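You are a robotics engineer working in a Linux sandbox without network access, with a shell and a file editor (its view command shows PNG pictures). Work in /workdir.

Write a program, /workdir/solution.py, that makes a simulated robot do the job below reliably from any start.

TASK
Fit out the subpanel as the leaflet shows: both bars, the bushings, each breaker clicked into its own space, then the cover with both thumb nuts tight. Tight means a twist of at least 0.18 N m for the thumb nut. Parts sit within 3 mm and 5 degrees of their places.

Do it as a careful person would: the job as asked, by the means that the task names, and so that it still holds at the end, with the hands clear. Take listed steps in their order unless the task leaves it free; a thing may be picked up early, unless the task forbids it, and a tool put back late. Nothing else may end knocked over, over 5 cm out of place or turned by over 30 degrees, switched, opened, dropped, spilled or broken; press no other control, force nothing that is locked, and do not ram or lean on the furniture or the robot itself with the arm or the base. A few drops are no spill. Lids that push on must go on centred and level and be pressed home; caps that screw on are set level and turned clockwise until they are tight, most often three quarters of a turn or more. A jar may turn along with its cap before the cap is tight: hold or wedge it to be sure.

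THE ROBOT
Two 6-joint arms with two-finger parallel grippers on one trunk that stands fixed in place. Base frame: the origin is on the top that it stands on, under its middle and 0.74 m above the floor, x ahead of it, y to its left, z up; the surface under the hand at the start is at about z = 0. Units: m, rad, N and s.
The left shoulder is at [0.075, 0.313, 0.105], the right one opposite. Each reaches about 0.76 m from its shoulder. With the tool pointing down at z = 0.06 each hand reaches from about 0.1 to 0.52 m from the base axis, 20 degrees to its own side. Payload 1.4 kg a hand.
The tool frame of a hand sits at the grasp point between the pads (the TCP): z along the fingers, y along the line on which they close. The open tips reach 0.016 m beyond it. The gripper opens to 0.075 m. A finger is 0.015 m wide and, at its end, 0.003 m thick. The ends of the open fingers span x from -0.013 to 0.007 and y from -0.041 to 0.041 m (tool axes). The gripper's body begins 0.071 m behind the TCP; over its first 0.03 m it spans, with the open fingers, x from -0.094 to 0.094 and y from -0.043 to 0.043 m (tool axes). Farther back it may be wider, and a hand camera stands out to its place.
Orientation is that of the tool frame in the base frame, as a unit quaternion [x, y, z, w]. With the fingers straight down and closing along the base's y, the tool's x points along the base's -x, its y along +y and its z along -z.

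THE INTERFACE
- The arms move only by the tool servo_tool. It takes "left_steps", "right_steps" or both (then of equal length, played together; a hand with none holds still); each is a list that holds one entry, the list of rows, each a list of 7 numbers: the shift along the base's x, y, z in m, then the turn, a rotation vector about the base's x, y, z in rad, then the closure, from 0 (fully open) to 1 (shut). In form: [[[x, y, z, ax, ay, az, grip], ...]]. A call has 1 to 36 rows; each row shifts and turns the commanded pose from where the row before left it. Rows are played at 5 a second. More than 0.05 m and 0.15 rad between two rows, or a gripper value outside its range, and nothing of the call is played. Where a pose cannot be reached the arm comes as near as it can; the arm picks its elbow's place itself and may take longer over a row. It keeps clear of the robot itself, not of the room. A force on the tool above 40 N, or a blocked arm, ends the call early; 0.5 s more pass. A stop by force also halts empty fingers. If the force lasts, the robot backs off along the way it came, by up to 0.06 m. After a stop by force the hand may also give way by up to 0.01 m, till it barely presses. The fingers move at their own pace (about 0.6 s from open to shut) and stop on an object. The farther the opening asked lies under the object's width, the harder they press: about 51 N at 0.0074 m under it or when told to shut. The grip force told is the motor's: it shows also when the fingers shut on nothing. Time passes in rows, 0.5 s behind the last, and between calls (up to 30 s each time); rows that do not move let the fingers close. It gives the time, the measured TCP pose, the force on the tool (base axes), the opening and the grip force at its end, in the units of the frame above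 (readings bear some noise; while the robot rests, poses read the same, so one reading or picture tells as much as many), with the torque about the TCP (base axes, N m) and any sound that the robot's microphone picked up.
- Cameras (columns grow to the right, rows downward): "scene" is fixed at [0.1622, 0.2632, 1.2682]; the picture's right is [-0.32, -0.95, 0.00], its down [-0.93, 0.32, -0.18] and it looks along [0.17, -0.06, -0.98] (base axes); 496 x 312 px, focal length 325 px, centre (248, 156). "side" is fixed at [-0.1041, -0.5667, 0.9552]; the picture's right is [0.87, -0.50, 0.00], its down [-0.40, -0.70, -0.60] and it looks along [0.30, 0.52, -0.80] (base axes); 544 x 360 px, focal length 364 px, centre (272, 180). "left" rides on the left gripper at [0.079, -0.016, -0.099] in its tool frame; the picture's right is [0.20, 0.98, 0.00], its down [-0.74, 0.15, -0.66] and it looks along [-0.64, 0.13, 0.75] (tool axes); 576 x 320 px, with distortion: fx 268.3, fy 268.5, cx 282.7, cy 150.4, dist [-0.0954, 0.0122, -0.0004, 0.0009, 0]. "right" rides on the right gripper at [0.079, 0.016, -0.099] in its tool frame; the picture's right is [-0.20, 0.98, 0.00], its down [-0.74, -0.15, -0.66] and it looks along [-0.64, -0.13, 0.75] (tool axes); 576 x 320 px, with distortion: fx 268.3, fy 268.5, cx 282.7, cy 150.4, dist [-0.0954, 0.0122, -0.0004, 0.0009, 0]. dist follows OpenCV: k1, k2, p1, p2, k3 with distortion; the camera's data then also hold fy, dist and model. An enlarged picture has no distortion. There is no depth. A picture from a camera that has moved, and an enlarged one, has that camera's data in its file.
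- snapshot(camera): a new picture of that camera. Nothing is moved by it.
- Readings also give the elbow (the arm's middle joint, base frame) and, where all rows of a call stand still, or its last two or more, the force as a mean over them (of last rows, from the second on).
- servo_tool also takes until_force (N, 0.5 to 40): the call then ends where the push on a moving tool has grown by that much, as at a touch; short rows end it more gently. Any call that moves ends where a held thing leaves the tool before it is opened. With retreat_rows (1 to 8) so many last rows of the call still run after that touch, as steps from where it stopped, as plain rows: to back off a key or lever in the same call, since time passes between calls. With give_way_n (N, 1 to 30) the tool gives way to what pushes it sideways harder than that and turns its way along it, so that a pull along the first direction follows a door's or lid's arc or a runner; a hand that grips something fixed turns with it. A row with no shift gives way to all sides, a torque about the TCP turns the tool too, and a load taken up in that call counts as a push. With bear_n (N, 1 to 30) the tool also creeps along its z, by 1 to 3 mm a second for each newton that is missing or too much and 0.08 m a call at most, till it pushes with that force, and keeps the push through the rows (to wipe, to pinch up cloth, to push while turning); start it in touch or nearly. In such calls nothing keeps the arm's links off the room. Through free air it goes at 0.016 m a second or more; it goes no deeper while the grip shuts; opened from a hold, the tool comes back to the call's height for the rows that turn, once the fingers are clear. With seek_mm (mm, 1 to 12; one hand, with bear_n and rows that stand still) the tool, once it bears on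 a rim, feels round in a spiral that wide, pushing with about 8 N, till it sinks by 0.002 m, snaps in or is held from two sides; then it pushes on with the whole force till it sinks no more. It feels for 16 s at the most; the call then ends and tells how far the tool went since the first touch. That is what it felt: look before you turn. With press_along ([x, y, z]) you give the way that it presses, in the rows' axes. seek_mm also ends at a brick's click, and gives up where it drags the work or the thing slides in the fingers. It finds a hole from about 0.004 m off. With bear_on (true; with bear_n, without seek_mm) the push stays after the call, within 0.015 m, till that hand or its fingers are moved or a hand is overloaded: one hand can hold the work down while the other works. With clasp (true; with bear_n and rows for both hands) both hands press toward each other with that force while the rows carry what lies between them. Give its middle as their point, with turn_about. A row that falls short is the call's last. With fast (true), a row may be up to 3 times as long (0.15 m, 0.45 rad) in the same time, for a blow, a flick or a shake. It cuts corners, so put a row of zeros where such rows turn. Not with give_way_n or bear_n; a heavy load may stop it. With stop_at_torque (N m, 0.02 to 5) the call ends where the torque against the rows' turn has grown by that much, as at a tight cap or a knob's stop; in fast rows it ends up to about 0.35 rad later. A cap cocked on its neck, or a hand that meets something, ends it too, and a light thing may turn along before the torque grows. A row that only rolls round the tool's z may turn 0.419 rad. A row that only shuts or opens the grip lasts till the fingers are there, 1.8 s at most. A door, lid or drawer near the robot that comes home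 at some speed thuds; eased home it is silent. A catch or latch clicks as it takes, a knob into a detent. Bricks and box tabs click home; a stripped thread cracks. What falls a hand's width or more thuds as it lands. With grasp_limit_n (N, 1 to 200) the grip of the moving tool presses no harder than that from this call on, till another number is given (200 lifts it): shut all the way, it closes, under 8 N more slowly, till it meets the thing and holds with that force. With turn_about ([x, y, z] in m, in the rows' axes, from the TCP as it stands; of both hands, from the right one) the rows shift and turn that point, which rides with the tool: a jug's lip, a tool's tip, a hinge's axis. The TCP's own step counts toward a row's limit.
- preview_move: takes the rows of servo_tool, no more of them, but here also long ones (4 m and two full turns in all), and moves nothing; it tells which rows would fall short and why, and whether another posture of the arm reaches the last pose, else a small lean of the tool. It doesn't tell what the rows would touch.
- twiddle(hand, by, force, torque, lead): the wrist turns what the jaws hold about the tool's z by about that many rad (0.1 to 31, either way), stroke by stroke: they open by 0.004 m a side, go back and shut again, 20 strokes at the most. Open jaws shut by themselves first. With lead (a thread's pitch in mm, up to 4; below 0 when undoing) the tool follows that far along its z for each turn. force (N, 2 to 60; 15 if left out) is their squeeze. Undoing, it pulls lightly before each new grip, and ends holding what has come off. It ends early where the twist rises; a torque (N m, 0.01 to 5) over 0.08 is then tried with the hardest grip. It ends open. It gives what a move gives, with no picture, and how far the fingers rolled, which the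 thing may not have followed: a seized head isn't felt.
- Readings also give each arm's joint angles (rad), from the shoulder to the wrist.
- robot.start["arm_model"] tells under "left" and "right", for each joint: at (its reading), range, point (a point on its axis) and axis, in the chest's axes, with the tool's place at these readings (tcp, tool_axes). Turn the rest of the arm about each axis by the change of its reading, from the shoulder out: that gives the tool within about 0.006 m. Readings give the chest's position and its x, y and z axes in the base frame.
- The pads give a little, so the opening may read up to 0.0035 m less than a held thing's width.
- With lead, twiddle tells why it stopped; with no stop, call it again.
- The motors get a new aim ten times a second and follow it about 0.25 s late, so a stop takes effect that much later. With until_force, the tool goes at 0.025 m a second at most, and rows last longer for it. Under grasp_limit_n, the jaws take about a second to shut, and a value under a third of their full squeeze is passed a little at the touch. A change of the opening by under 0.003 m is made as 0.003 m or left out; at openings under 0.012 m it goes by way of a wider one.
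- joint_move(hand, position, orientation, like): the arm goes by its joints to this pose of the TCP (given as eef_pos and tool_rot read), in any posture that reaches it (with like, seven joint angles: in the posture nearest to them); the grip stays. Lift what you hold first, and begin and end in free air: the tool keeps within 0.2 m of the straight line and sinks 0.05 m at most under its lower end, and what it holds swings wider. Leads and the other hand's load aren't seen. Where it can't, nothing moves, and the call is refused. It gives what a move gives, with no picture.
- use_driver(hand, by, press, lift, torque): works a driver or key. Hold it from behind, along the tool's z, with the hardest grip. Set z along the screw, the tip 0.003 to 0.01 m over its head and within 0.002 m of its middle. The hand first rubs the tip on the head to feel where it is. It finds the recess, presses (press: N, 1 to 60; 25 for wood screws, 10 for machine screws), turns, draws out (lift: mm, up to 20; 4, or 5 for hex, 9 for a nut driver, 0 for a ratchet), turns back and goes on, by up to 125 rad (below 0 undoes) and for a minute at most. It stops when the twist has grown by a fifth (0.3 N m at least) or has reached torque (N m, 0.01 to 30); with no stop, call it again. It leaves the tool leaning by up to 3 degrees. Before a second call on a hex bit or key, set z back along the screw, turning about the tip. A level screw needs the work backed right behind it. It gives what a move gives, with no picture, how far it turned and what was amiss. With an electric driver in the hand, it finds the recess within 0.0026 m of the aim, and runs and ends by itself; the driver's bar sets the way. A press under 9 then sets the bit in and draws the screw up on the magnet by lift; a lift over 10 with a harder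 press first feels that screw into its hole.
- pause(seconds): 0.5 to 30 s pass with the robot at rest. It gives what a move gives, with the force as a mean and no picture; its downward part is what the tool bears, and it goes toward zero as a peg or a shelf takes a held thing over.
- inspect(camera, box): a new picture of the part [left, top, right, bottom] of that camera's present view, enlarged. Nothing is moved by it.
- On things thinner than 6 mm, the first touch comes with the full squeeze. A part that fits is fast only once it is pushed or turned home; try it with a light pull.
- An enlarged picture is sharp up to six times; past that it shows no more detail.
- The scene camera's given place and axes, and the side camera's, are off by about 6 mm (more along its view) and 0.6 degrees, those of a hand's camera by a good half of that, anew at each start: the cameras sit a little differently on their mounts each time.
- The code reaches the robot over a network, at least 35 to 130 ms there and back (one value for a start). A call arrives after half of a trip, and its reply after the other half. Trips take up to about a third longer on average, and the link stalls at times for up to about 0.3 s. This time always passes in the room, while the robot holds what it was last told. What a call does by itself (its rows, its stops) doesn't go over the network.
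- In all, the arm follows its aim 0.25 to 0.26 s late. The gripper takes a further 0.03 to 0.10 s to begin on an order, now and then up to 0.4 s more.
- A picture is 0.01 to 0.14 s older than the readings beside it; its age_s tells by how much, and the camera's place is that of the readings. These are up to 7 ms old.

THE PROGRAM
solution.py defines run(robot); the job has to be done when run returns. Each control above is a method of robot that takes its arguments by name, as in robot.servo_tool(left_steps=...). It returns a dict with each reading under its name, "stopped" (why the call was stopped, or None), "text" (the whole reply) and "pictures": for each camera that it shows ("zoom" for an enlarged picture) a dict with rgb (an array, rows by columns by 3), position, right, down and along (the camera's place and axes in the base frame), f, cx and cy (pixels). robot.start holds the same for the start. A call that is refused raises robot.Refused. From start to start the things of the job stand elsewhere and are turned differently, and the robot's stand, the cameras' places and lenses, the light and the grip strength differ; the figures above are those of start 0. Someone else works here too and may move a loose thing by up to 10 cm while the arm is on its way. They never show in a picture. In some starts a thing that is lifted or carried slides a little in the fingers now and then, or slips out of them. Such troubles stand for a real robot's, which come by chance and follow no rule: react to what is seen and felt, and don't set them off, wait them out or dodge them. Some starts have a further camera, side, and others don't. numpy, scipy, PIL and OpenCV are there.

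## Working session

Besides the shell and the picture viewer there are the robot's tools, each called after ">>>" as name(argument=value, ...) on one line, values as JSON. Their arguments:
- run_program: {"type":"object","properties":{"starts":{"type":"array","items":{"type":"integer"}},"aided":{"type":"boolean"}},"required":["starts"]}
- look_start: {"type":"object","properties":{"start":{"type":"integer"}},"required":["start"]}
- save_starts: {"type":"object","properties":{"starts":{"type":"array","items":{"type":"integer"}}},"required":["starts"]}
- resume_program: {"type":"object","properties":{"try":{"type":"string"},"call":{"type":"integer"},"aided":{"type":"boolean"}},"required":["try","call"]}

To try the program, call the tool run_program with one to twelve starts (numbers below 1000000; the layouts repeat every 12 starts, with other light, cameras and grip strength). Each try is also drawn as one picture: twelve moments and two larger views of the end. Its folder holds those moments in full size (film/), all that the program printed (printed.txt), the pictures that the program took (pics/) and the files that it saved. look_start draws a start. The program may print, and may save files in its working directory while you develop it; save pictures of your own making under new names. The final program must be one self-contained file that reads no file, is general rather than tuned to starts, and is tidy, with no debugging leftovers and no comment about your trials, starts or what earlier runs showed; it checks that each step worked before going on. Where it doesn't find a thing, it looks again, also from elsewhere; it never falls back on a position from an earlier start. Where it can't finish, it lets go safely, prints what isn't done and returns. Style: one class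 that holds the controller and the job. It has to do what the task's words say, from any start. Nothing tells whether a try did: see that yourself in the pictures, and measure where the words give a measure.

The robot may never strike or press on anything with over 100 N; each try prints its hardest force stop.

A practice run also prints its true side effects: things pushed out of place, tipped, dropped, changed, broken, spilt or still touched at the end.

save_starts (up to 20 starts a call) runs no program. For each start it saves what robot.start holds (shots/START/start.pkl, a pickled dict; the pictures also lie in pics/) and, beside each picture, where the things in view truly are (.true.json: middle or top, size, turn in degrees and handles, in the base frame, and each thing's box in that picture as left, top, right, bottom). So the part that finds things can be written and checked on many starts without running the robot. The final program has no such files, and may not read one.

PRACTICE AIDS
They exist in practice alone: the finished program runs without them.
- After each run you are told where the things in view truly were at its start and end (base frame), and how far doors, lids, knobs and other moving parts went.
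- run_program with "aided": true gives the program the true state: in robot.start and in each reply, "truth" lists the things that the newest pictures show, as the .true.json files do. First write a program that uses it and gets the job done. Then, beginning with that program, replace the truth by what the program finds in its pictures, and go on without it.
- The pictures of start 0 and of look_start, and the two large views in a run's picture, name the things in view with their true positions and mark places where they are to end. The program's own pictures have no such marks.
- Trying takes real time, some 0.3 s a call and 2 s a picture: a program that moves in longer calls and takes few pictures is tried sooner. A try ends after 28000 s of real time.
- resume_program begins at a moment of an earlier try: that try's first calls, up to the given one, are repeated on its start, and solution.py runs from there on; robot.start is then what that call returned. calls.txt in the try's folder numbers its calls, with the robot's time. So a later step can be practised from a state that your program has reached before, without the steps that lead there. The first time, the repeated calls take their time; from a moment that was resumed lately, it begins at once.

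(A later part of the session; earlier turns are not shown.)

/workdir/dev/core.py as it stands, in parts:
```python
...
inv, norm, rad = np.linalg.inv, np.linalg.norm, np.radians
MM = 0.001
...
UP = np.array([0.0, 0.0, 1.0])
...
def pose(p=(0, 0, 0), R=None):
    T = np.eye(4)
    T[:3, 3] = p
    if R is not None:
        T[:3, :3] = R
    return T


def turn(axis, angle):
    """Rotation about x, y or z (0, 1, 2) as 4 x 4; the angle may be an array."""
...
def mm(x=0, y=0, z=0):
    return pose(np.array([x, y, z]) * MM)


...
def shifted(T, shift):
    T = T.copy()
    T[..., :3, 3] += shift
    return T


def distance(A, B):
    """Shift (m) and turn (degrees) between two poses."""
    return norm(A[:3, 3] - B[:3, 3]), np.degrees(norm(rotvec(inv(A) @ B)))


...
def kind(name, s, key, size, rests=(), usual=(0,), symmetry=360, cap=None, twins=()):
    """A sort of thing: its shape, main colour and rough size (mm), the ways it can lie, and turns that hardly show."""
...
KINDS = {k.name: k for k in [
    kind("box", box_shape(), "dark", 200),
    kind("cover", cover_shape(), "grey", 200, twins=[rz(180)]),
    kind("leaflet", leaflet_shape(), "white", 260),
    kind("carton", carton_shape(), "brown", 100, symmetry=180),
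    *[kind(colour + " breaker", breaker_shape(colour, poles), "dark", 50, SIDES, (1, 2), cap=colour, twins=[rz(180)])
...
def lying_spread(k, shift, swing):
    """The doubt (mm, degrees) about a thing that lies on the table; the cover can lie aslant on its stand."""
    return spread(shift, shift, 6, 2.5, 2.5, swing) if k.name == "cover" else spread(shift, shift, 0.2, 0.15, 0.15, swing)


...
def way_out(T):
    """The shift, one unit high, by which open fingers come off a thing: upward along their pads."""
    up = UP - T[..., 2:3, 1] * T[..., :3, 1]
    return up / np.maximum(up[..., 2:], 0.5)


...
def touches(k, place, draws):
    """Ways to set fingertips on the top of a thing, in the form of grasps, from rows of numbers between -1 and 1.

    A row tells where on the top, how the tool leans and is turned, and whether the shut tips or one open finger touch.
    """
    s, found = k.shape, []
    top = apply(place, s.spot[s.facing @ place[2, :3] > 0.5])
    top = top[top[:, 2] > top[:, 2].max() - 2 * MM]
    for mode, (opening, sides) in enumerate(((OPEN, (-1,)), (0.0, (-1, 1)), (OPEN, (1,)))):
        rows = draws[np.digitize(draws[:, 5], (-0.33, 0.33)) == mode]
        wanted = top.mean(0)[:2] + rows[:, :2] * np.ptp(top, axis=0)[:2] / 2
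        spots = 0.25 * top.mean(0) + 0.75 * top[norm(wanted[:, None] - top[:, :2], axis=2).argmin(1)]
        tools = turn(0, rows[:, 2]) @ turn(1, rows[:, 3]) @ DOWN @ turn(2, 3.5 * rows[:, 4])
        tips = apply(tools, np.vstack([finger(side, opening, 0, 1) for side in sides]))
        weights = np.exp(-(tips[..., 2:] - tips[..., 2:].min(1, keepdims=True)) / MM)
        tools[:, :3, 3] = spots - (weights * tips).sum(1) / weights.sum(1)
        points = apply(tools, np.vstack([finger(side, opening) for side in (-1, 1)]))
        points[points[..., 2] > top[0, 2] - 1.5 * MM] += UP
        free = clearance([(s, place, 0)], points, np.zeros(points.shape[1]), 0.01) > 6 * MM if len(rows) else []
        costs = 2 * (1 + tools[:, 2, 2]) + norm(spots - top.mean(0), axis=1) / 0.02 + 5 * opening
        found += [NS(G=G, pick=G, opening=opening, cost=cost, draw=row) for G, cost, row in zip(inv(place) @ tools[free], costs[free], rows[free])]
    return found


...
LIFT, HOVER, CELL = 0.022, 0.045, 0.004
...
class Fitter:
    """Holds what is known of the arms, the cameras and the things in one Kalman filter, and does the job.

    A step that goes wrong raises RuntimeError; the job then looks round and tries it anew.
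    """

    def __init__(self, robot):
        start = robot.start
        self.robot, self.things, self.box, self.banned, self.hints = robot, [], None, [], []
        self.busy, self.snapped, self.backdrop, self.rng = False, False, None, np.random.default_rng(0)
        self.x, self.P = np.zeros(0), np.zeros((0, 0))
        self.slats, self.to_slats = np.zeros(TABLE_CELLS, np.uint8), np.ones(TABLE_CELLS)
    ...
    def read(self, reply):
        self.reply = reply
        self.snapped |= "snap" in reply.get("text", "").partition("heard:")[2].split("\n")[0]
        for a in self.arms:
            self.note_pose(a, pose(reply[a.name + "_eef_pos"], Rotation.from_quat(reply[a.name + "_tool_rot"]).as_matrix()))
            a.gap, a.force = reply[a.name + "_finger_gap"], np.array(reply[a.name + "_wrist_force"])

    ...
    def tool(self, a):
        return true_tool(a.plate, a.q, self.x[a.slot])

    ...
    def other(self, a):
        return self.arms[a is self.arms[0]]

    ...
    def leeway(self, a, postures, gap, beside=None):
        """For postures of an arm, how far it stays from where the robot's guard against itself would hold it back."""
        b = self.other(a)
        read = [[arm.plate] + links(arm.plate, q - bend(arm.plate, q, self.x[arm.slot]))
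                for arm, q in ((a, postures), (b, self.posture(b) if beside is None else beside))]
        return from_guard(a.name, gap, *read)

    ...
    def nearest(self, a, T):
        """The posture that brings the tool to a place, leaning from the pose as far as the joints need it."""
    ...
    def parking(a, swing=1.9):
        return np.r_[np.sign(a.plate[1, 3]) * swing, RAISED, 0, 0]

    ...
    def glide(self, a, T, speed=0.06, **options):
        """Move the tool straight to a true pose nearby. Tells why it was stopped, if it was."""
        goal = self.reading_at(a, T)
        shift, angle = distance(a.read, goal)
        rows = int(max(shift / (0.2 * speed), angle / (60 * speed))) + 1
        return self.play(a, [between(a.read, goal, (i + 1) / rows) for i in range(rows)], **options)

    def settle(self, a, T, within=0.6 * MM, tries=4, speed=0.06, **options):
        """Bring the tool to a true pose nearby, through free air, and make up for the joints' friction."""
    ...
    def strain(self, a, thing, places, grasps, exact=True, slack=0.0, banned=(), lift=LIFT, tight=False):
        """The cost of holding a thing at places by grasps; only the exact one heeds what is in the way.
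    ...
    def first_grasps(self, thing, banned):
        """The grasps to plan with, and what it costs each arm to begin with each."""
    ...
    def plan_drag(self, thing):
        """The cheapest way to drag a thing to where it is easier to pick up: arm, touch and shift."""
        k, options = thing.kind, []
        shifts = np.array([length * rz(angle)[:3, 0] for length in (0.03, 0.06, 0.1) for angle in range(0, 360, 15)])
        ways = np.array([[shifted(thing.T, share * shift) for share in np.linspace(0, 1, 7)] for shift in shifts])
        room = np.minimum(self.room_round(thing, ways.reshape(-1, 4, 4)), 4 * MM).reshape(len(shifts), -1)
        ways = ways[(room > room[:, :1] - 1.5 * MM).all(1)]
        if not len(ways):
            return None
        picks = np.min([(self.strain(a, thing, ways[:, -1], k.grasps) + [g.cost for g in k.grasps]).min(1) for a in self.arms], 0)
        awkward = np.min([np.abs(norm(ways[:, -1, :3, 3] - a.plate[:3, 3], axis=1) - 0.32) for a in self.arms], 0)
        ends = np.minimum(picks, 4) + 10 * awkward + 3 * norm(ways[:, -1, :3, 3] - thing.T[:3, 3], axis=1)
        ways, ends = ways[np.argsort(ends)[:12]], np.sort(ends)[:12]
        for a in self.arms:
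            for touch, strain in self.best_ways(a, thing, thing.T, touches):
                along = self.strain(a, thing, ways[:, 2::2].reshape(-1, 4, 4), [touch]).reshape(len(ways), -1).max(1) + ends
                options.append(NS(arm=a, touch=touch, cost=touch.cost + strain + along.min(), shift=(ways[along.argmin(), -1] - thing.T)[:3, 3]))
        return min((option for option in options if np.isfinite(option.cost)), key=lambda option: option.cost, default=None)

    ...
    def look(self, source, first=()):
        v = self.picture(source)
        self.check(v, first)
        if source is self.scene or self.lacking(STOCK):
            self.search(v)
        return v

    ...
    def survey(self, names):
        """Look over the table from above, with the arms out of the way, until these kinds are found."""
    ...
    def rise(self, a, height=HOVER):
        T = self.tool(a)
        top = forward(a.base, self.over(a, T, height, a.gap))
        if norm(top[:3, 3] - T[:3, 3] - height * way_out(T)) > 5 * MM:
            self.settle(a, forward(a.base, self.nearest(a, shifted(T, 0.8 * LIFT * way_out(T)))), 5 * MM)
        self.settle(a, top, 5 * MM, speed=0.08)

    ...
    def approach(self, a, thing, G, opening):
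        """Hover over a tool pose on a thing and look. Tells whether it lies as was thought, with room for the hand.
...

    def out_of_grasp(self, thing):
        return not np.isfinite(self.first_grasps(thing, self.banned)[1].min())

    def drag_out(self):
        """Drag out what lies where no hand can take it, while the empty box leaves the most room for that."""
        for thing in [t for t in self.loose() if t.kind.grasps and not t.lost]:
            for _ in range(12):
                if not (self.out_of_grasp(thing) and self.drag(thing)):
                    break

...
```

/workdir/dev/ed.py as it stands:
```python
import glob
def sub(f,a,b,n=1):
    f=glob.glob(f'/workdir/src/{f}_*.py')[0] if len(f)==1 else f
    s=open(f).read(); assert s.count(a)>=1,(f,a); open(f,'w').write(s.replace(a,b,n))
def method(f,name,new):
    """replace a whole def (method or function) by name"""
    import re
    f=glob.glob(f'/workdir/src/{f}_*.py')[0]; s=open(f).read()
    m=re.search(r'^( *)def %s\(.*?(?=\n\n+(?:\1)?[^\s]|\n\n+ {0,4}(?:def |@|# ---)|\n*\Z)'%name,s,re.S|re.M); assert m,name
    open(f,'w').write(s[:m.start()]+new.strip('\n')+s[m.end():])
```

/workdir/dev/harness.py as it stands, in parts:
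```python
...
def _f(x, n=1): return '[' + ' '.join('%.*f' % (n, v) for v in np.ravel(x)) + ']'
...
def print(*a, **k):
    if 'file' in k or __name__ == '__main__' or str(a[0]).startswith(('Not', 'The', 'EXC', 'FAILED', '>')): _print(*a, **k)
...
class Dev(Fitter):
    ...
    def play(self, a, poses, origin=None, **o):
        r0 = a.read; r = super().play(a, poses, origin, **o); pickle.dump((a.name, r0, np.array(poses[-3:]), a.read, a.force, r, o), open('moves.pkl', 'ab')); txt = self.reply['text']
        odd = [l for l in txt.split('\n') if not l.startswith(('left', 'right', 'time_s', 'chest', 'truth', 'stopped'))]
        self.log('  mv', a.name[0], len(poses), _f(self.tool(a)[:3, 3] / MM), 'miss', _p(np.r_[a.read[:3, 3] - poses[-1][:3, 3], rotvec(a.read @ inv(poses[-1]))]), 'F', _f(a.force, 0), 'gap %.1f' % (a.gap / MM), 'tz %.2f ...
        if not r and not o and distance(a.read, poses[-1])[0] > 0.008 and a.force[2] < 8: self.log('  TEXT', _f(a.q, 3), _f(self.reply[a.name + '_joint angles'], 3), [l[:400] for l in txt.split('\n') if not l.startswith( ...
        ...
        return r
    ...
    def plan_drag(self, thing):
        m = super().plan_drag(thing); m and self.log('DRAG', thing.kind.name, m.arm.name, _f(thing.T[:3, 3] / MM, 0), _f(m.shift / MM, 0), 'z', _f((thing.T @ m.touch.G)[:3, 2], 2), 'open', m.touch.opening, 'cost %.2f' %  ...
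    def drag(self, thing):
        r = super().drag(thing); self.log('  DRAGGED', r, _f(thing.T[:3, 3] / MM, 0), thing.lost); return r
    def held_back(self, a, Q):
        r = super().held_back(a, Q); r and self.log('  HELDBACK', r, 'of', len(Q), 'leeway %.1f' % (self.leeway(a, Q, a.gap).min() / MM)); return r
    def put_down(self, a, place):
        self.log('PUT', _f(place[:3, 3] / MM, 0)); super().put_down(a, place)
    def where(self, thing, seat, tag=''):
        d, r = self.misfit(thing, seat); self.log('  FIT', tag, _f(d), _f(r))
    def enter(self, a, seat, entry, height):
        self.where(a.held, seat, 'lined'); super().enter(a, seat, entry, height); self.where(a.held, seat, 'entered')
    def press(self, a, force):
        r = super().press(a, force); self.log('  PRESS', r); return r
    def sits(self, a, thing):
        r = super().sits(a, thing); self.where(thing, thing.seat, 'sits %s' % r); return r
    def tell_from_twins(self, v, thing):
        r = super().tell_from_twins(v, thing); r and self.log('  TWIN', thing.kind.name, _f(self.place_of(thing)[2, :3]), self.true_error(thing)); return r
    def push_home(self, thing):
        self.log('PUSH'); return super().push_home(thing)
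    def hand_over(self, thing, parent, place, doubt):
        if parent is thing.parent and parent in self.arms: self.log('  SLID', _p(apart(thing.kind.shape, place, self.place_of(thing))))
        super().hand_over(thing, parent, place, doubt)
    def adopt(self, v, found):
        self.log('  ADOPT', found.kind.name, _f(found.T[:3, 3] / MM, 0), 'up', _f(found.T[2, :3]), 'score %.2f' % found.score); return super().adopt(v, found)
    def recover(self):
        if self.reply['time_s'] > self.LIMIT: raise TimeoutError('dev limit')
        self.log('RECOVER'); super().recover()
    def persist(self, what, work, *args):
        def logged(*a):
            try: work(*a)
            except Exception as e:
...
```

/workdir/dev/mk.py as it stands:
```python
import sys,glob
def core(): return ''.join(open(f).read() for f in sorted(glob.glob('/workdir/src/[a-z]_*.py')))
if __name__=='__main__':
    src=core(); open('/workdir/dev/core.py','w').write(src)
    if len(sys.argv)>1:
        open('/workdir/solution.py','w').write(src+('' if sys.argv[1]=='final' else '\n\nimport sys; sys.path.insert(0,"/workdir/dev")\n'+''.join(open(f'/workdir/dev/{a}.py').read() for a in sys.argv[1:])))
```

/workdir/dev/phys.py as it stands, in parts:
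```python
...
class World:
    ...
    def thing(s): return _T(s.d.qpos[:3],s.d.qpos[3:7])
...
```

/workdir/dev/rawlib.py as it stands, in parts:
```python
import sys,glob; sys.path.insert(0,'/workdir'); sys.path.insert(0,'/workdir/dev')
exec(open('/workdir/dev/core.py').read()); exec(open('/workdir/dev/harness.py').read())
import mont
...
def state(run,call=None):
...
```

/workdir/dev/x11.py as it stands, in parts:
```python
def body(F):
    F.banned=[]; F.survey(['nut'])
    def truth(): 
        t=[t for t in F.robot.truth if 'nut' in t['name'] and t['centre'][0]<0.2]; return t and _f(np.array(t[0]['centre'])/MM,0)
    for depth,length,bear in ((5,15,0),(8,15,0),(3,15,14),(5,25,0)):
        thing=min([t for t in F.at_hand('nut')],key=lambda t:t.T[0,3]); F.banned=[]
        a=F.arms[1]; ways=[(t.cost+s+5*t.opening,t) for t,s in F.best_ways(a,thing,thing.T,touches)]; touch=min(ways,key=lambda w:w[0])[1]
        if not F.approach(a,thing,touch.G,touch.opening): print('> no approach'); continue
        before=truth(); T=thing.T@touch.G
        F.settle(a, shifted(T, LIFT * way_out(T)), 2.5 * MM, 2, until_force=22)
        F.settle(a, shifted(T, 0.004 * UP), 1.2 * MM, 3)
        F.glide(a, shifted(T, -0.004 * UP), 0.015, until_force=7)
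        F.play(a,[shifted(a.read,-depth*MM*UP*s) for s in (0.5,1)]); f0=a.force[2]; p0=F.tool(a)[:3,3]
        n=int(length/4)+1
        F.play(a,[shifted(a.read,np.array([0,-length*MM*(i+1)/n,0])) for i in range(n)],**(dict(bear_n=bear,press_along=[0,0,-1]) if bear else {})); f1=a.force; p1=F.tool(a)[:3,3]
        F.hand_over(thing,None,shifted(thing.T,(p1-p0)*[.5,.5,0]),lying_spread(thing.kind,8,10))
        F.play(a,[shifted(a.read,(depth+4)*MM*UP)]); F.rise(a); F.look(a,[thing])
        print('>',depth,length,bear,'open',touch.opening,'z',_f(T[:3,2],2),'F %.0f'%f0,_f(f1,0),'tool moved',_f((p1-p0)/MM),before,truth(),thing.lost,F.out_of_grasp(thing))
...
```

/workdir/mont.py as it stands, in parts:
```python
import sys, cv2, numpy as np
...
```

>>> resume_program(try="045_start202", call=112, aided=true)

```text
start 202: the program ran to its end; ended at 364 s after 97 calls; force stops 0; side effects: none; picture: runs/046_start202/film.png
truly, at the start (base frame, m): neutral bar middle [0.352, 0.245, 0.008], turned 142.0 degrees; ground bar middle [0.574, -0.039, 0.008], turned -7.0 degrees; cable bushing middle [0.511, 0.014, 0.013], turned 105.0 degrees; cable bushing middle [0.42, -0.367, 0.013], turned -109.0 degrees; cable bushing middle [0.449, -0.287, 0.013], turned 121.0 degrees; subpanel cover middle [0.235, 0.011, 0.02], turned -167.0 degrees; orange double breaker middle [0.212, -0.808, 0.025], turned -131.0 degrees; yellow breaker middle [0.292, -0.503, 0.012], turned 175.0 degrees; white breaker middle [0.396, -0.644, 0.012], turned 84.0 degrees; blue breaker middle [0.296, -0.595, 0.012], turned 98.0 degrees; yellow breaker middle [0.355, -0.799, 0.012], turned -64.0 degrees; yellow breaker middle [0.117, -0.697, 0.012], turned 175.0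 degrees; white breaker middle [0.099, -0.557, 0.012], turned -104.0 degrees; thumb nut middle [0.123, -0.373, 0.008], turned 149.0 degrees; thumb nut middle [0.43, -0.487, 0.008], turned 102.0 degrees
truly, at the end (base frame, m): neutral bar middle [0.352, 0.245, 0.008], turned 142.0 degrees; ground bar middle [0.574, -0.039, 0.008], turned -7.0 degrees; cable bushing middle [0.511, 0.014, 0.013], turned 105.0 degrees; cable bushing middle [0.42, -0.367, 0.013], turned -109.0 degrees; cable bushing middle [0.449, -0.287, 0.013], turned 121.0 degrees; subpanel cover middle [0.235, 0.011, 0.02], turned -167.0 degrees; orange double breaker middle [0.212, -0.808, 0.025], turned -131.0 degrees; yellow breaker middle [0.292, -0.503, 0.012], turned 175.0 degrees; white breaker middle [0.396, -0.644, 0.012], turned 84.0 degrees; blue breaker middle [0.296, -0.595, 0.012], turned 98.0 degrees; yellow breaker middle [0.355, -0.799, 0.012], turned -64.0 degrees; yellow breaker middle [0.117, -0.697, 0.012], turned 175.0 degrees; white breaker middle [0.099, -0.557, 0.012], turned -104.0 degrees; thumb nut middle [0.435, -0.507, 0.008], turned 104.0 degrees; leaflet middle [0.625, -0.305, 0.133], turned -85.0 degrees; cable staple carton middle [0.62, -0.8, 0.035], turned -99.0 degrees
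> 5 15 0 open 0.0 z [0.06 -0.03 -1.00] F 8 [-2 2 2] tool moved [-0.3 -7.5 0.3] [120 -383 8] [120 -383 8] False False
> 8 15 0 open 0.0 z [0.07 -0.04 -1.00] F 14 [-4 4 8] tool moved [-1.0 -4.0 0.5] [120 -383 8] [120 -383 8] False False
> 3 15 14 open 0.0 z [0.06 -0.05 -1.00] F 9 [-4 4 13] tool moved [-1.4 -3.7 -1.3] [120 -383 8] [120 -383 8] False False
> 5 25 0 open 0.0 z [0.07 -0.04 -1.00] F 10 [-3 4 4] tool moved [0.7 -15.1 0.3] [120 -383 8] [120 -383 8] False False
```

```bash
cd /workdir/runs; grep "obs nu\|ADOPT\|PIC scene\|LOCATE" 046_start202/log.txt | cut -c1-135 | head -24; awk '$1>=1110 && $1<=1121' 045_start202/log.txt | grep "nu\|PIC" | cut -c1-130
```

```text
 122   247 PIC scene f 1042
 122   247   obs nu T True n101 m0.71 s0 [-0.0 -0.0 -0.0][-0.0 -0.0 0.1] j2.05 sh1.00 true-err [1 -3 -1] tilt 0
 133   258 PIC scene f 1042
 133   258   obs nu T True n66 m0.79 s0 [-0.1 -0.0 -0.0][-0.0 -0.0 -0.1] j2.07 sh0.69 true-err [1 -3 -1] tilt 0
 133   258   obs nu T False n67 m0.13 s1 [-6.0 0.5 0.0][0.0 0.0 -0.0] j-0.11 sh0.79 true-err [-24 -88 -0] tilt 0
 144   271 PIC scene f 1042
 144   271   obs nu T True n101 m0.72 s0 [-0.0 0.0 -0.0][-0.0 -0.0 0.0] j2.06 sh1.00 true-err [1 -3 -1] tilt 0
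 144   271   obs nu T False n70 m0.06 s0 [-3.7 -2.2 0.0][0.0 0.0 -0.3] j-0.12 sh0.83 true-err [-24 -88 -0] tilt 0
 155   287 PIC scene f 1042
 155   287   obs nu T True n101 m0.72 s0 [0.0 -0.0 -0.0][-0.0 -0.0 -0.1] j2.07 sh1.00 true-err [1 -3 -1] tilt 0
 155   287   obs nu T False n101 m0.14 s1 [-5.6 2.4 0.0][0.0 0.0 -0.0] j-0.00 sh1.00 true-err [-24 -88 -0] tilt 0
 158   303   obs nu T True n101 m0.86 s1 [-1.4 0.3 0.0][-0.0 0.0 -0.4] j2.26 sh1.00 true-err [-0 -3 -0] tilt 0
 159   303   obs nu T True n101 m0.82 s1 [0.2 0.4 0.8][-0.1 -0.1 0.3]  true-err [-0 -3 -0] tilt 0
 169   315   obs nu T True n99 m0.88 s0 [0.8 -1.0 0.3][-0.1 -0.0 -0.3] j2.28 sh1.00 true-err [-1 -4 -0] tilt 0
 171   319   obs nu T True n99 m0.86 s2 [1.1 1.4 0.2][-0.0 -0.0 1.4] j2.21 sh1.00 true-err [1 -3 -0] tilt 0
 172   319   obs nu T True n101 m0.86 s2 [0.4 0.7 1.2][-0.2 -0.1 -0.9]  true-err [1 -3 -0] tilt 0
 183   332   obs nu T True n99 m0.89 s0 [-0.5 -0.7 0.3][-0.1 0.0 -0.3] j2.23 sh1.00 true-err [-0 -3 -0] tilt 0
 185   336   obs nu T True n101 m0.86 s3 [1.0 1.9 0.0][-0.0 0.0 1.0] j2.26 sh1.00 true-err [1 -2 -0] tilt 0
 186   336   obs nu T True n101 m0.85 s1 [0.4 0.6 0.8][-0.2 -0.0 -0.5]  true-err [1 -2 -0] tilt 0
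 197   348   obs nu T True n99 m0.87 s0 [1.1 -2.6 0.2][-0.1 0.0 2.6] j2.26 sh1.00 true-err [-0 -2 -0] tilt 0
 199   353   obs nu T True n101 m0.88 s1 [0.5 0.9 0.2][-0.0 0.0 -0.6] j2.29 sh1.00 true-err [0 -2 -0] tilt 0
 200   353   obs nu T True n101 m0.87 s1 [0.3 0.5 0.9][-0.2 -0.1 -0.7]  true-err [0 -1 -0] tilt 0
 209   364   obs nu T True n99 m0.86 s1 [1.7 -3.5 0.3][-0.1 0.0 4.9] j2.24 sh1.00 true-err [-1 -2 -0] tilt 0
1110  1578 PIC right f 228
1110  1578   obs nu B True n101 m0.67 s2 [1.1 0.6 -1.9][0.0 0.3 -0.0]  
1110  1578 == MARK done tightening the nut real 1726 cpu 245 pics 443 rss 797
1110  1578 STEP fitting the nut
1121  1587 PIC scene f 1042
1121  1587 DRAG nut right [120 -386 0] [-26 -97 0] z [-0.16 0.05 -0.99] open 0.075 cost 3.10
```

```bash
cd /workdir/dev; python3 - <<'E'
s=open('x11.py').read()
s=s.replace("F.survey(['nut'])","t=[t for t in F.things if t.lost][0]; t.T=mm(120,-386,0); t.lost=False")
s=s.replace("((5,15,0),(8,15,0),(3,15,14),(5,25,0))","((3,30,12),(3,30,12),(3,50,12))")
open('x11.py','w').write(s)
E
python3 mk.py harness x11
```

```text
(no output)
```

>>> resume_program(try="045_start202", call=112, aided=true)

```text
start 202: the program ran to its end; ended at 288 s after 30 calls; force stops 0; side effects: none; picture: runs/047_start202/film.png
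truly, at the start (base frame, m): neutral bar middle [0.352, 0.245, 0.008], turned 142.0 degrees; ground bar middle [0.574, -0.039, 0.008], turned -7.0 degrees; cable bushing middle [0.511, 0.014, 0.013], turned 105.0 degrees; cable bushing middle [0.42, -0.367, 0.013], turned -109.0 degrees; cable bushing middle [0.449, -0.287, 0.013], turned 121.0 degrees; subpanel cover middle [0.235, 0.011, 0.02], turned -167.0 degrees; orange double breaker middle [0.212, -0.808, 0.025], turned -131.0 degrees; yellow breaker middle [0.292, -0.503, 0.012], turned 175.0 degrees; white breaker middle [0.396, -0.644, 0.012], turned 84.0 degrees; blue breaker middle [0.296, -0.595, 0.012], turned 98.0 degrees; yellow breaker middle [0.355, -0.799, 0.012], turned -64.0 degrees; yellow breaker middle [0.117, -0.697, 0.012], turned 175.0 degrees; white breaker middle [0.099, -0.557, 0.012], turned -104.0 degrees; thumb nut middle [0.123, -0.373, 0.008], turned 149.0 degrees; thumb nut middle [0.43, -0.487, 0.008], turned 102.0 degrees
truly, at the end (base frame, m): neutral bar middle [0.352, 0.245, 0.008], turned 142.0 degrees; ground bar middle [0.574, -0.039, 0.008], turned -7.0 degrees; cable bushing middle [0.511, 0.014, 0.013], turned 105.0 degrees; cable bushing middle [0.42, -0.367, 0.013], turned -109.0 degrees; cable bushing middle [0.449, -0.287, 0.013], turned 121.0 degrees; subpanel cover middle [0.235, 0.011, 0.02], turned -167.0 degrees; orange double breaker middle [0.212, -0.808, 0.025], turned -131.0 degrees; yellow breaker middle [0.292, -0.503, 0.012], turned 175.0 degrees; white breaker middle [0.396, -0.644, 0.012], turned 84.0 degrees; blue breaker middle [0.296, -0.595, 0.012], turned 98.0 degrees; yellow breaker middle [0.355, -0.799, 0.012], turned -64.0 degrees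; yellow breaker middle [0.117, -0.697, 0.012], turned 175.0 degrees; white breaker middle [0.099, -0.557, 0.012], turned -104.0 degrees; thumb nut middle [0.123, -0.418, 0.008], turned -124.0 degrees; thumb nut middle [0.43, -0.487, 0.008], turned 102.0 degrees
> 3 30 12 open 0.0 z [-0.16 -0.19 -0.97] F 12 [0 0 1] tool moved [0.8 -26.9 -1.9] [120 -383 8] [119 -401 13] True False
> 3 30 12 open 0.0 z [-0.15 -0.15 -0.98] F 15 [-1 1 0] tool moved [2.8 -25.9 -3.3] [119 -401 13] [123 -418 8] True False
> no approach
```

```bash
cd /workdir/dev; export OMP_NUM_THREADS=1 OPENBLAS_NUM_THREADS=1
cat > /tmp/e1.py <<'E'
exec(open('/workdir/dev/ed.py').read())
method('h','drag','''
    def drag(self, thing):
        """Draw a thing a short way over the table with a fingertip on its top, toward where it is easier to pick up.

        Tells whether there was a way to try it.
        """
        move = self.plan_drag(thing)
        if move is None:
            return False
        a = move.arm
        if self.approach(a, thing, move.touch.G, move.touch.opening):
            before, T = thing.T, thing.T @ move.touch.G
            self.settle(a, shifted(T, LIFT * way_out(T)), 2.5 * MM, 2, until_force=22)
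            self.settle(a, shifted(T, 0.004 * UP), 1.2 * MM, 3)
            self.glide(a, shifted(T, -0.004 * UP), 0.015, until_force=7)
            start, gone = self.tool(a), np.zeros(3)
            for _ in range(16):
                if norm(gone[:2]) < thing.kind.size / 2 and gone[2] > -3 * MM:
                    ahead = 3 * MM * move.direction * (a.force[2] > 6)
                    self.play(a, [shifted(a.read, ahead + np.clip(a.force[2] / 3 - 3.7, -2, 2) * MM * UP)])
                    gone = (self.tool(a) - start)[:3, 3]
            self.hand_over(thing, None, shifted(before, gone * [0.7, 0.7, 0]), lying_spread(thing.kind, 4, 10))
            self.play(a, [shifted(a.read, 0.008 * UP)])
            self.rise(a)
            self.look(a, [thing])
            if distance(thing.T, before)[0] > 3 * MM:
                self.banned.pop()
        return True
''')
sub('h','''    def out_of_grasp(self, thing):
        return not np.isfinite(self.first_grasps(thing, self.banned)[1].min())
''','''    def out_of_grasp(self, thing, strain=np.inf):
        """Whether no hand can take a thing where it lies, with less than some strain."""
        return self.first_grasps(thing, self.banned)[1].min() >= strain
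''')
sub('h','''            for _ in range(12):
                if not (self.out_of_grasp(thing) and self.drag(thing)):
''','''            for strain in [np.inf] + [0.7] * 11:
                if thing.lost or not (self.out_of_grasp(thing, strain) and self.drag(thing)):
''')
sub('g','''cost=touch.cost + strain + along.min(), shift=(ways[along.argmin(), -1] - thing.T)[:3, 3]))''','''cost=touch.cost + strain + along.min(), direction=shift / norm(shift)))''')
sub('g','''                options.append(NS(arm=a, touch''','''                shift = (ways[along.argmin(), -1] - thing.T)[:3, 3]
                options.append(NS(arm=a, touch''')
sub('g','arm, touch and shift.','arm, touch and direction.')
sub('e','spots = 0.25 * top.mean(0) + 0.75 * top[','spots = top.mean(0) + (0.25 if k.name == "nut" else 0.7) * (-top.mean(0) + top[')
sub('e','''axis=2).argmin(1)]
        tools = turn(0''','''axis=2).argmin(1)])
        tools = turn(0''')
sub('e','''spots = top.mean(0) + (0.25 if k.name == "nut" else 0.7) * (-top.mean(0) + top[norm(wanted[:, None] - top[:, :2], axis=2).argmin(1)])''','''spots = top[norm(wanted[:, None] - top[:, :2], axis=2).argmin(1)]
        spots += (top.mean(0) - spots) * (0.75 if k.name == "nut" else 0.3)''')
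sub('/workdir/dev/harness.py','_f(m.shift / MM, 0)','_f(m.direction, 1)')
E
python3 /tmp/e1.py; python3 mk.py
cat > /tmp/n3.py <<'E'
exec(open('/workdir/dev/rawlib.py').read())
k=KINDS['nut']
for run in sys.argv[1:]:
  S=state(run,'all'); F=state(run,S[0]); F.banned=[]; a=F.arms[1]; F.rng=np.random.default_rng(0)
  for t in F.things: t.flat=True
  nut=min([t for t in F.things if t.kind is k],key=lambda t:t.T[0,3]); nut.lost=False; parked=F.parking(F.other(a))
  for y in (-71,-80,-88,-96,-104):
    nut.T=pose(F.box.T[:3,3]*[1,1,0])@mm(-122,y,0); st=F.first_grasps(nut,[])[1].min(); m=F.plan_drag(nut) if y>-85 else None
    print(run,y,'strain %.2f'%st, m and ('cost %.2f'%m.cost,_f(m.direction),'z',_f((nut.T@m.touch.G)[:3,2],2),m.touch.opening,'lee %.1f'%(F.leeway(a,F.nearest(a,nut.T@m.touch.G)[None],m.touch.opening,parked)[0]/MM)),flush=True)
E
python3 /tmp/n3.py 45_202 > /tmp/o1.txt 2>&1 & python3 /tmp/n3.py 39_154 33_142; wait; cat /tmp/o1.txt
```

```text
39_154 -71 strain inf ('cost 3.36', '[-0.3 -1.0 0.0]', 'z', '[-0.03 -0.10 -0.99]', 0.0, 'lee 1.0')
39_154 -80 strain inf ('cost 2.85', '[-0.3 -1.0 0.0]', 'z', '[-0.08 -0.18 -0.98]', 0.0, 'lee 2.7')
39_154 -88 strain inf None
39_154 -96 strain inf None
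39_154 -104 strain 1.35 None
33_142 -71 strain inf ('cost 3.29', '[-0.3 -1.0 0.0]', 'z', '[-0.08 -0.10 -0.99]', 0.0, 'lee 1.6')
33_142 -80 strain inf ('cost 2.86', '[-0.3 -1.0 0.0]', 'z', '[-0.05 -0.14 -0.99]', 0.0, 'lee 3.1')
33_142 -88 strain inf None
33_142 -96 strain inf None
33_142 -104 strain 1.25 None
45_202 -71 strain inf ('cost 3.32', '[-0.3 -1.0 0.0]', 'z', '[-0.06 0.01 -1.00]', 0.0, 'lee 1.5')
45_202 -80 strain inf ('cost 2.80', '[-0.3 -1.0 0.0]', 'z', '[-0.09 -0.13 -0.99]', 0.0, 'lee 2.4')
45_202 -88 strain inf None
45_202 -96 strain inf None
45_202 -104 strain 1.50 None
```

```bash
cd /workdir/runs; awk '$1>=319' 045_start1013/log.txt | grep -v "obs [^o]" | sed 's/miss //; s/RuntimeError//; s/fitting the //' | head -44 | cut -c1-165
```

```text
 319   406   mv r 18 [212.2 -182.9 172.2] [0.4 0.7 2.5][0.1 -0.3 -0.4] F [0 1 -1] gap 39.4    
 319   406 DROP sabotage orange breaker in box at [-79 116 170]
 320   407   mv r 1 [212.3 -182.9 172.0] [0.1 0.0 -0.2][-0.0 -0.0 -0.0] F [0 0 0] gap 59.3    
 321   408   mv r 1 [212.3 -182.9 172.1] [0.0 0.0 0.0][-0.1 0.1 0.0] F [0 0 0] gap 0.0    
 321   408 !! TROUBLE orange breaker ('sabotage')
 321   408 RECOVER
 322   415   mv r 28 [-25.5 -558.4 256.4] [-0.2 -1.7 1.5][0.3 0.0 0.4] F [0 1 -0] gap 0.0    
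 331   415 PIC scene f 896
 331   415   ADOPT orange breaker [-74 -75 37] up [-1.0 0.0 -0.0] score 2.03
 331   415   obs orbr T True n333 m0.86 s0 [-0.0 0.0 -0.2][0.0 -0.0 -0.0] j2.02 sh0.87 true-err [-4 3 -0] tilt 90
 331   415 TAKE orange breaker right axis 1  lean 50 [-74 -75 37]
 334   429   mv r 47 [-29.1 -86.8 90.6] [2.7 -0.4 -1.2][-0.6 -0.5 -0.2] F [0 1 1] gap 0.0    
 335   430   mv r 1 [-29.2 -87.2 90.5] [-0.1 -0.4 -0.1][0.0 0.1 0.0] F [-1 -1 0] gap 60.5    
 336   430 PIC right f 228
 336   430   obs orbr T True n352 m0.81 s2 [1.0 1.2 -0.8][-0.2 -0.6 -0.6] j1.81 sh0.98 true-err [-3 4 -0] tilt 90
 337   430 PIC right f 444
 337   430   obs orbr T True n356 m0.76 s2 [-0.2 -0.1 -0.6][-0.3 -0.6 -0.1]  true-err [-3 4 -0] tilt 90
 338   430   HELDBACK 1 of 1 leeway 4.4
 338   430   REPLAN
 338   430 TAKE orange breaker right axis 1  lean 50 [-73 -74 37]
 338   430 !! TROUBLE orange breaker ('the right arm finds no clear way')
 338   430 RECOVER
 339   433   mv r 3 [-29.5 -87.3 120.4] [0.1 -0.4 -0.9][0.0 0.1 0.2] F [1 0 -1] gap 60.5    
 340   440   mv r 33 [-25.3 -557.0 255.7] [-0.3 -0.3 0.1][0.4 -0.2 -0.0] F [-1 -1 1] gap 60.5    
 349   440 PIC scene f 896
 349   440   obs orbr T True n330 m0.87 s1 [-0.4 -0.6 -0.1][0.1 -0.0 0.4] j2.04 sh0.87 true-err [-3 3 -0] tilt 90
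 349   440 TAKE orange breaker right axis 1  lean 10 [-74 -75 37]
 352   454   mv r 48 [-41.1 -87.8 97.3] [-2.6 -3.7 3.0][-0.2 0.2 -0.1] F [0 -2 -2] gap 60.5    
 353   454 PIC right f 228
 353   454   obs orbr T True n311 m0.82 s1 [1.3 -0.1 -0.1][0.1 -0.1 -0.1] j2.00 sh0.83 true-err [-2 3 -0] tilt 90
 354   454 PIC right f 422
 354   454   obs orbr T True n310 m0.69 s1 [-0.0 0.1 -0.2][0.2 -0.4 -0.1]  true-err [-2 3 -0] tilt 90
 356   456   mv r 3 [-38.0 -81.9 70.4] [-0.2 2.4 -0.8][-0.1 0.2 -0.1] F [-1 -0 1] gap 75.0  {'until_force': 22}  
 357   457   mv r 2 [-36.8 -82.8 60.3] [1.0 1.4 5.1][-0.1 -0.1 0.0] F [2 -1 0] gap 75.0  {'until_force': 20}  
 358   458   mv r 1 [-36.7 -82.8 60.2] [1.2 1.4 5.0][-0.2 -0.1 0.0] F [1 -2 1] gap 75.0  {'until_force': 20}  
 359   459   mv r 1 [-36.8 -82.7 60.2] [1.1 1.5 11.0][-0.1 -0.1 0.0] F [1 -1 -1] gap 75.0    
 359   459   TEXT [2.216 0.142 1.954 1.134 0.122 -0.649] [2.217 0.143 0.000 1.953 1.134 1.691 -0.649] ["right hand out of reach, approached as far as the arm can: ro
 360   459   mv r 1 [-36.8 -82.7 60.2] [1.1 1.5 11.0][-0.1 -0.1 0.0] F [1 -1 -1] gap 75.0    
 360   459   TEXT [2.216 0.142 1.954 1.134 0.122 -0.649] [2.217 0.143 0.000 1.953 1.134 1.691 -0.649] ["right hand out of reach, approached as far as the arm can: ro
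 360   459 !! TROUBLE orange breaker ('the right hand was held up: None')
 360   459 RECOVER
 362   461   mv r 3 [-56.1 -82.8 103.1] [0.5 -0.2 -1.9][-0.1 -0.2 -0.0] F [-0 0 -2] gap 75.0    
 362   461 !! TROUBLE orange breaker ('the right arm finds no clear way')
 362   461 RECOVER
```

```bash
cd /workdir; ls; ls src; wc -l src/*; ls runs | tail -20
```

```text
dev
mont.py
pics
runs
shots
solution.py
src
src_027
src_028
src_033
src_034
src_041
src_043
src_044
start0
v
__pycache__
a_base.py
b_shapes.py
c_view.py
d_find.py
e_body.py
f_sense.py
g_move.py
h_job.py
      0 src/__pycache__
    180 src/a_base.py
    217 src/b_shapes.py
    179 src/c_view.py
    368 src/d_find.py
    311 src/e_body.py
    322 src/f_sense.py
    400 src/g_move.py
    574 src/h_job.py
   2551 total
039_start153
039_start154
040_start142
041_start142
042_start156
042_start161
043_start156
043_start158
043_start161
043_start164
044_start200
044_start207
045_start1000
045_start1008
045_start1013
045_start202
045_start203
045_start210
046_start202
047_start202wc: src/__pycache__: Is a directory
```

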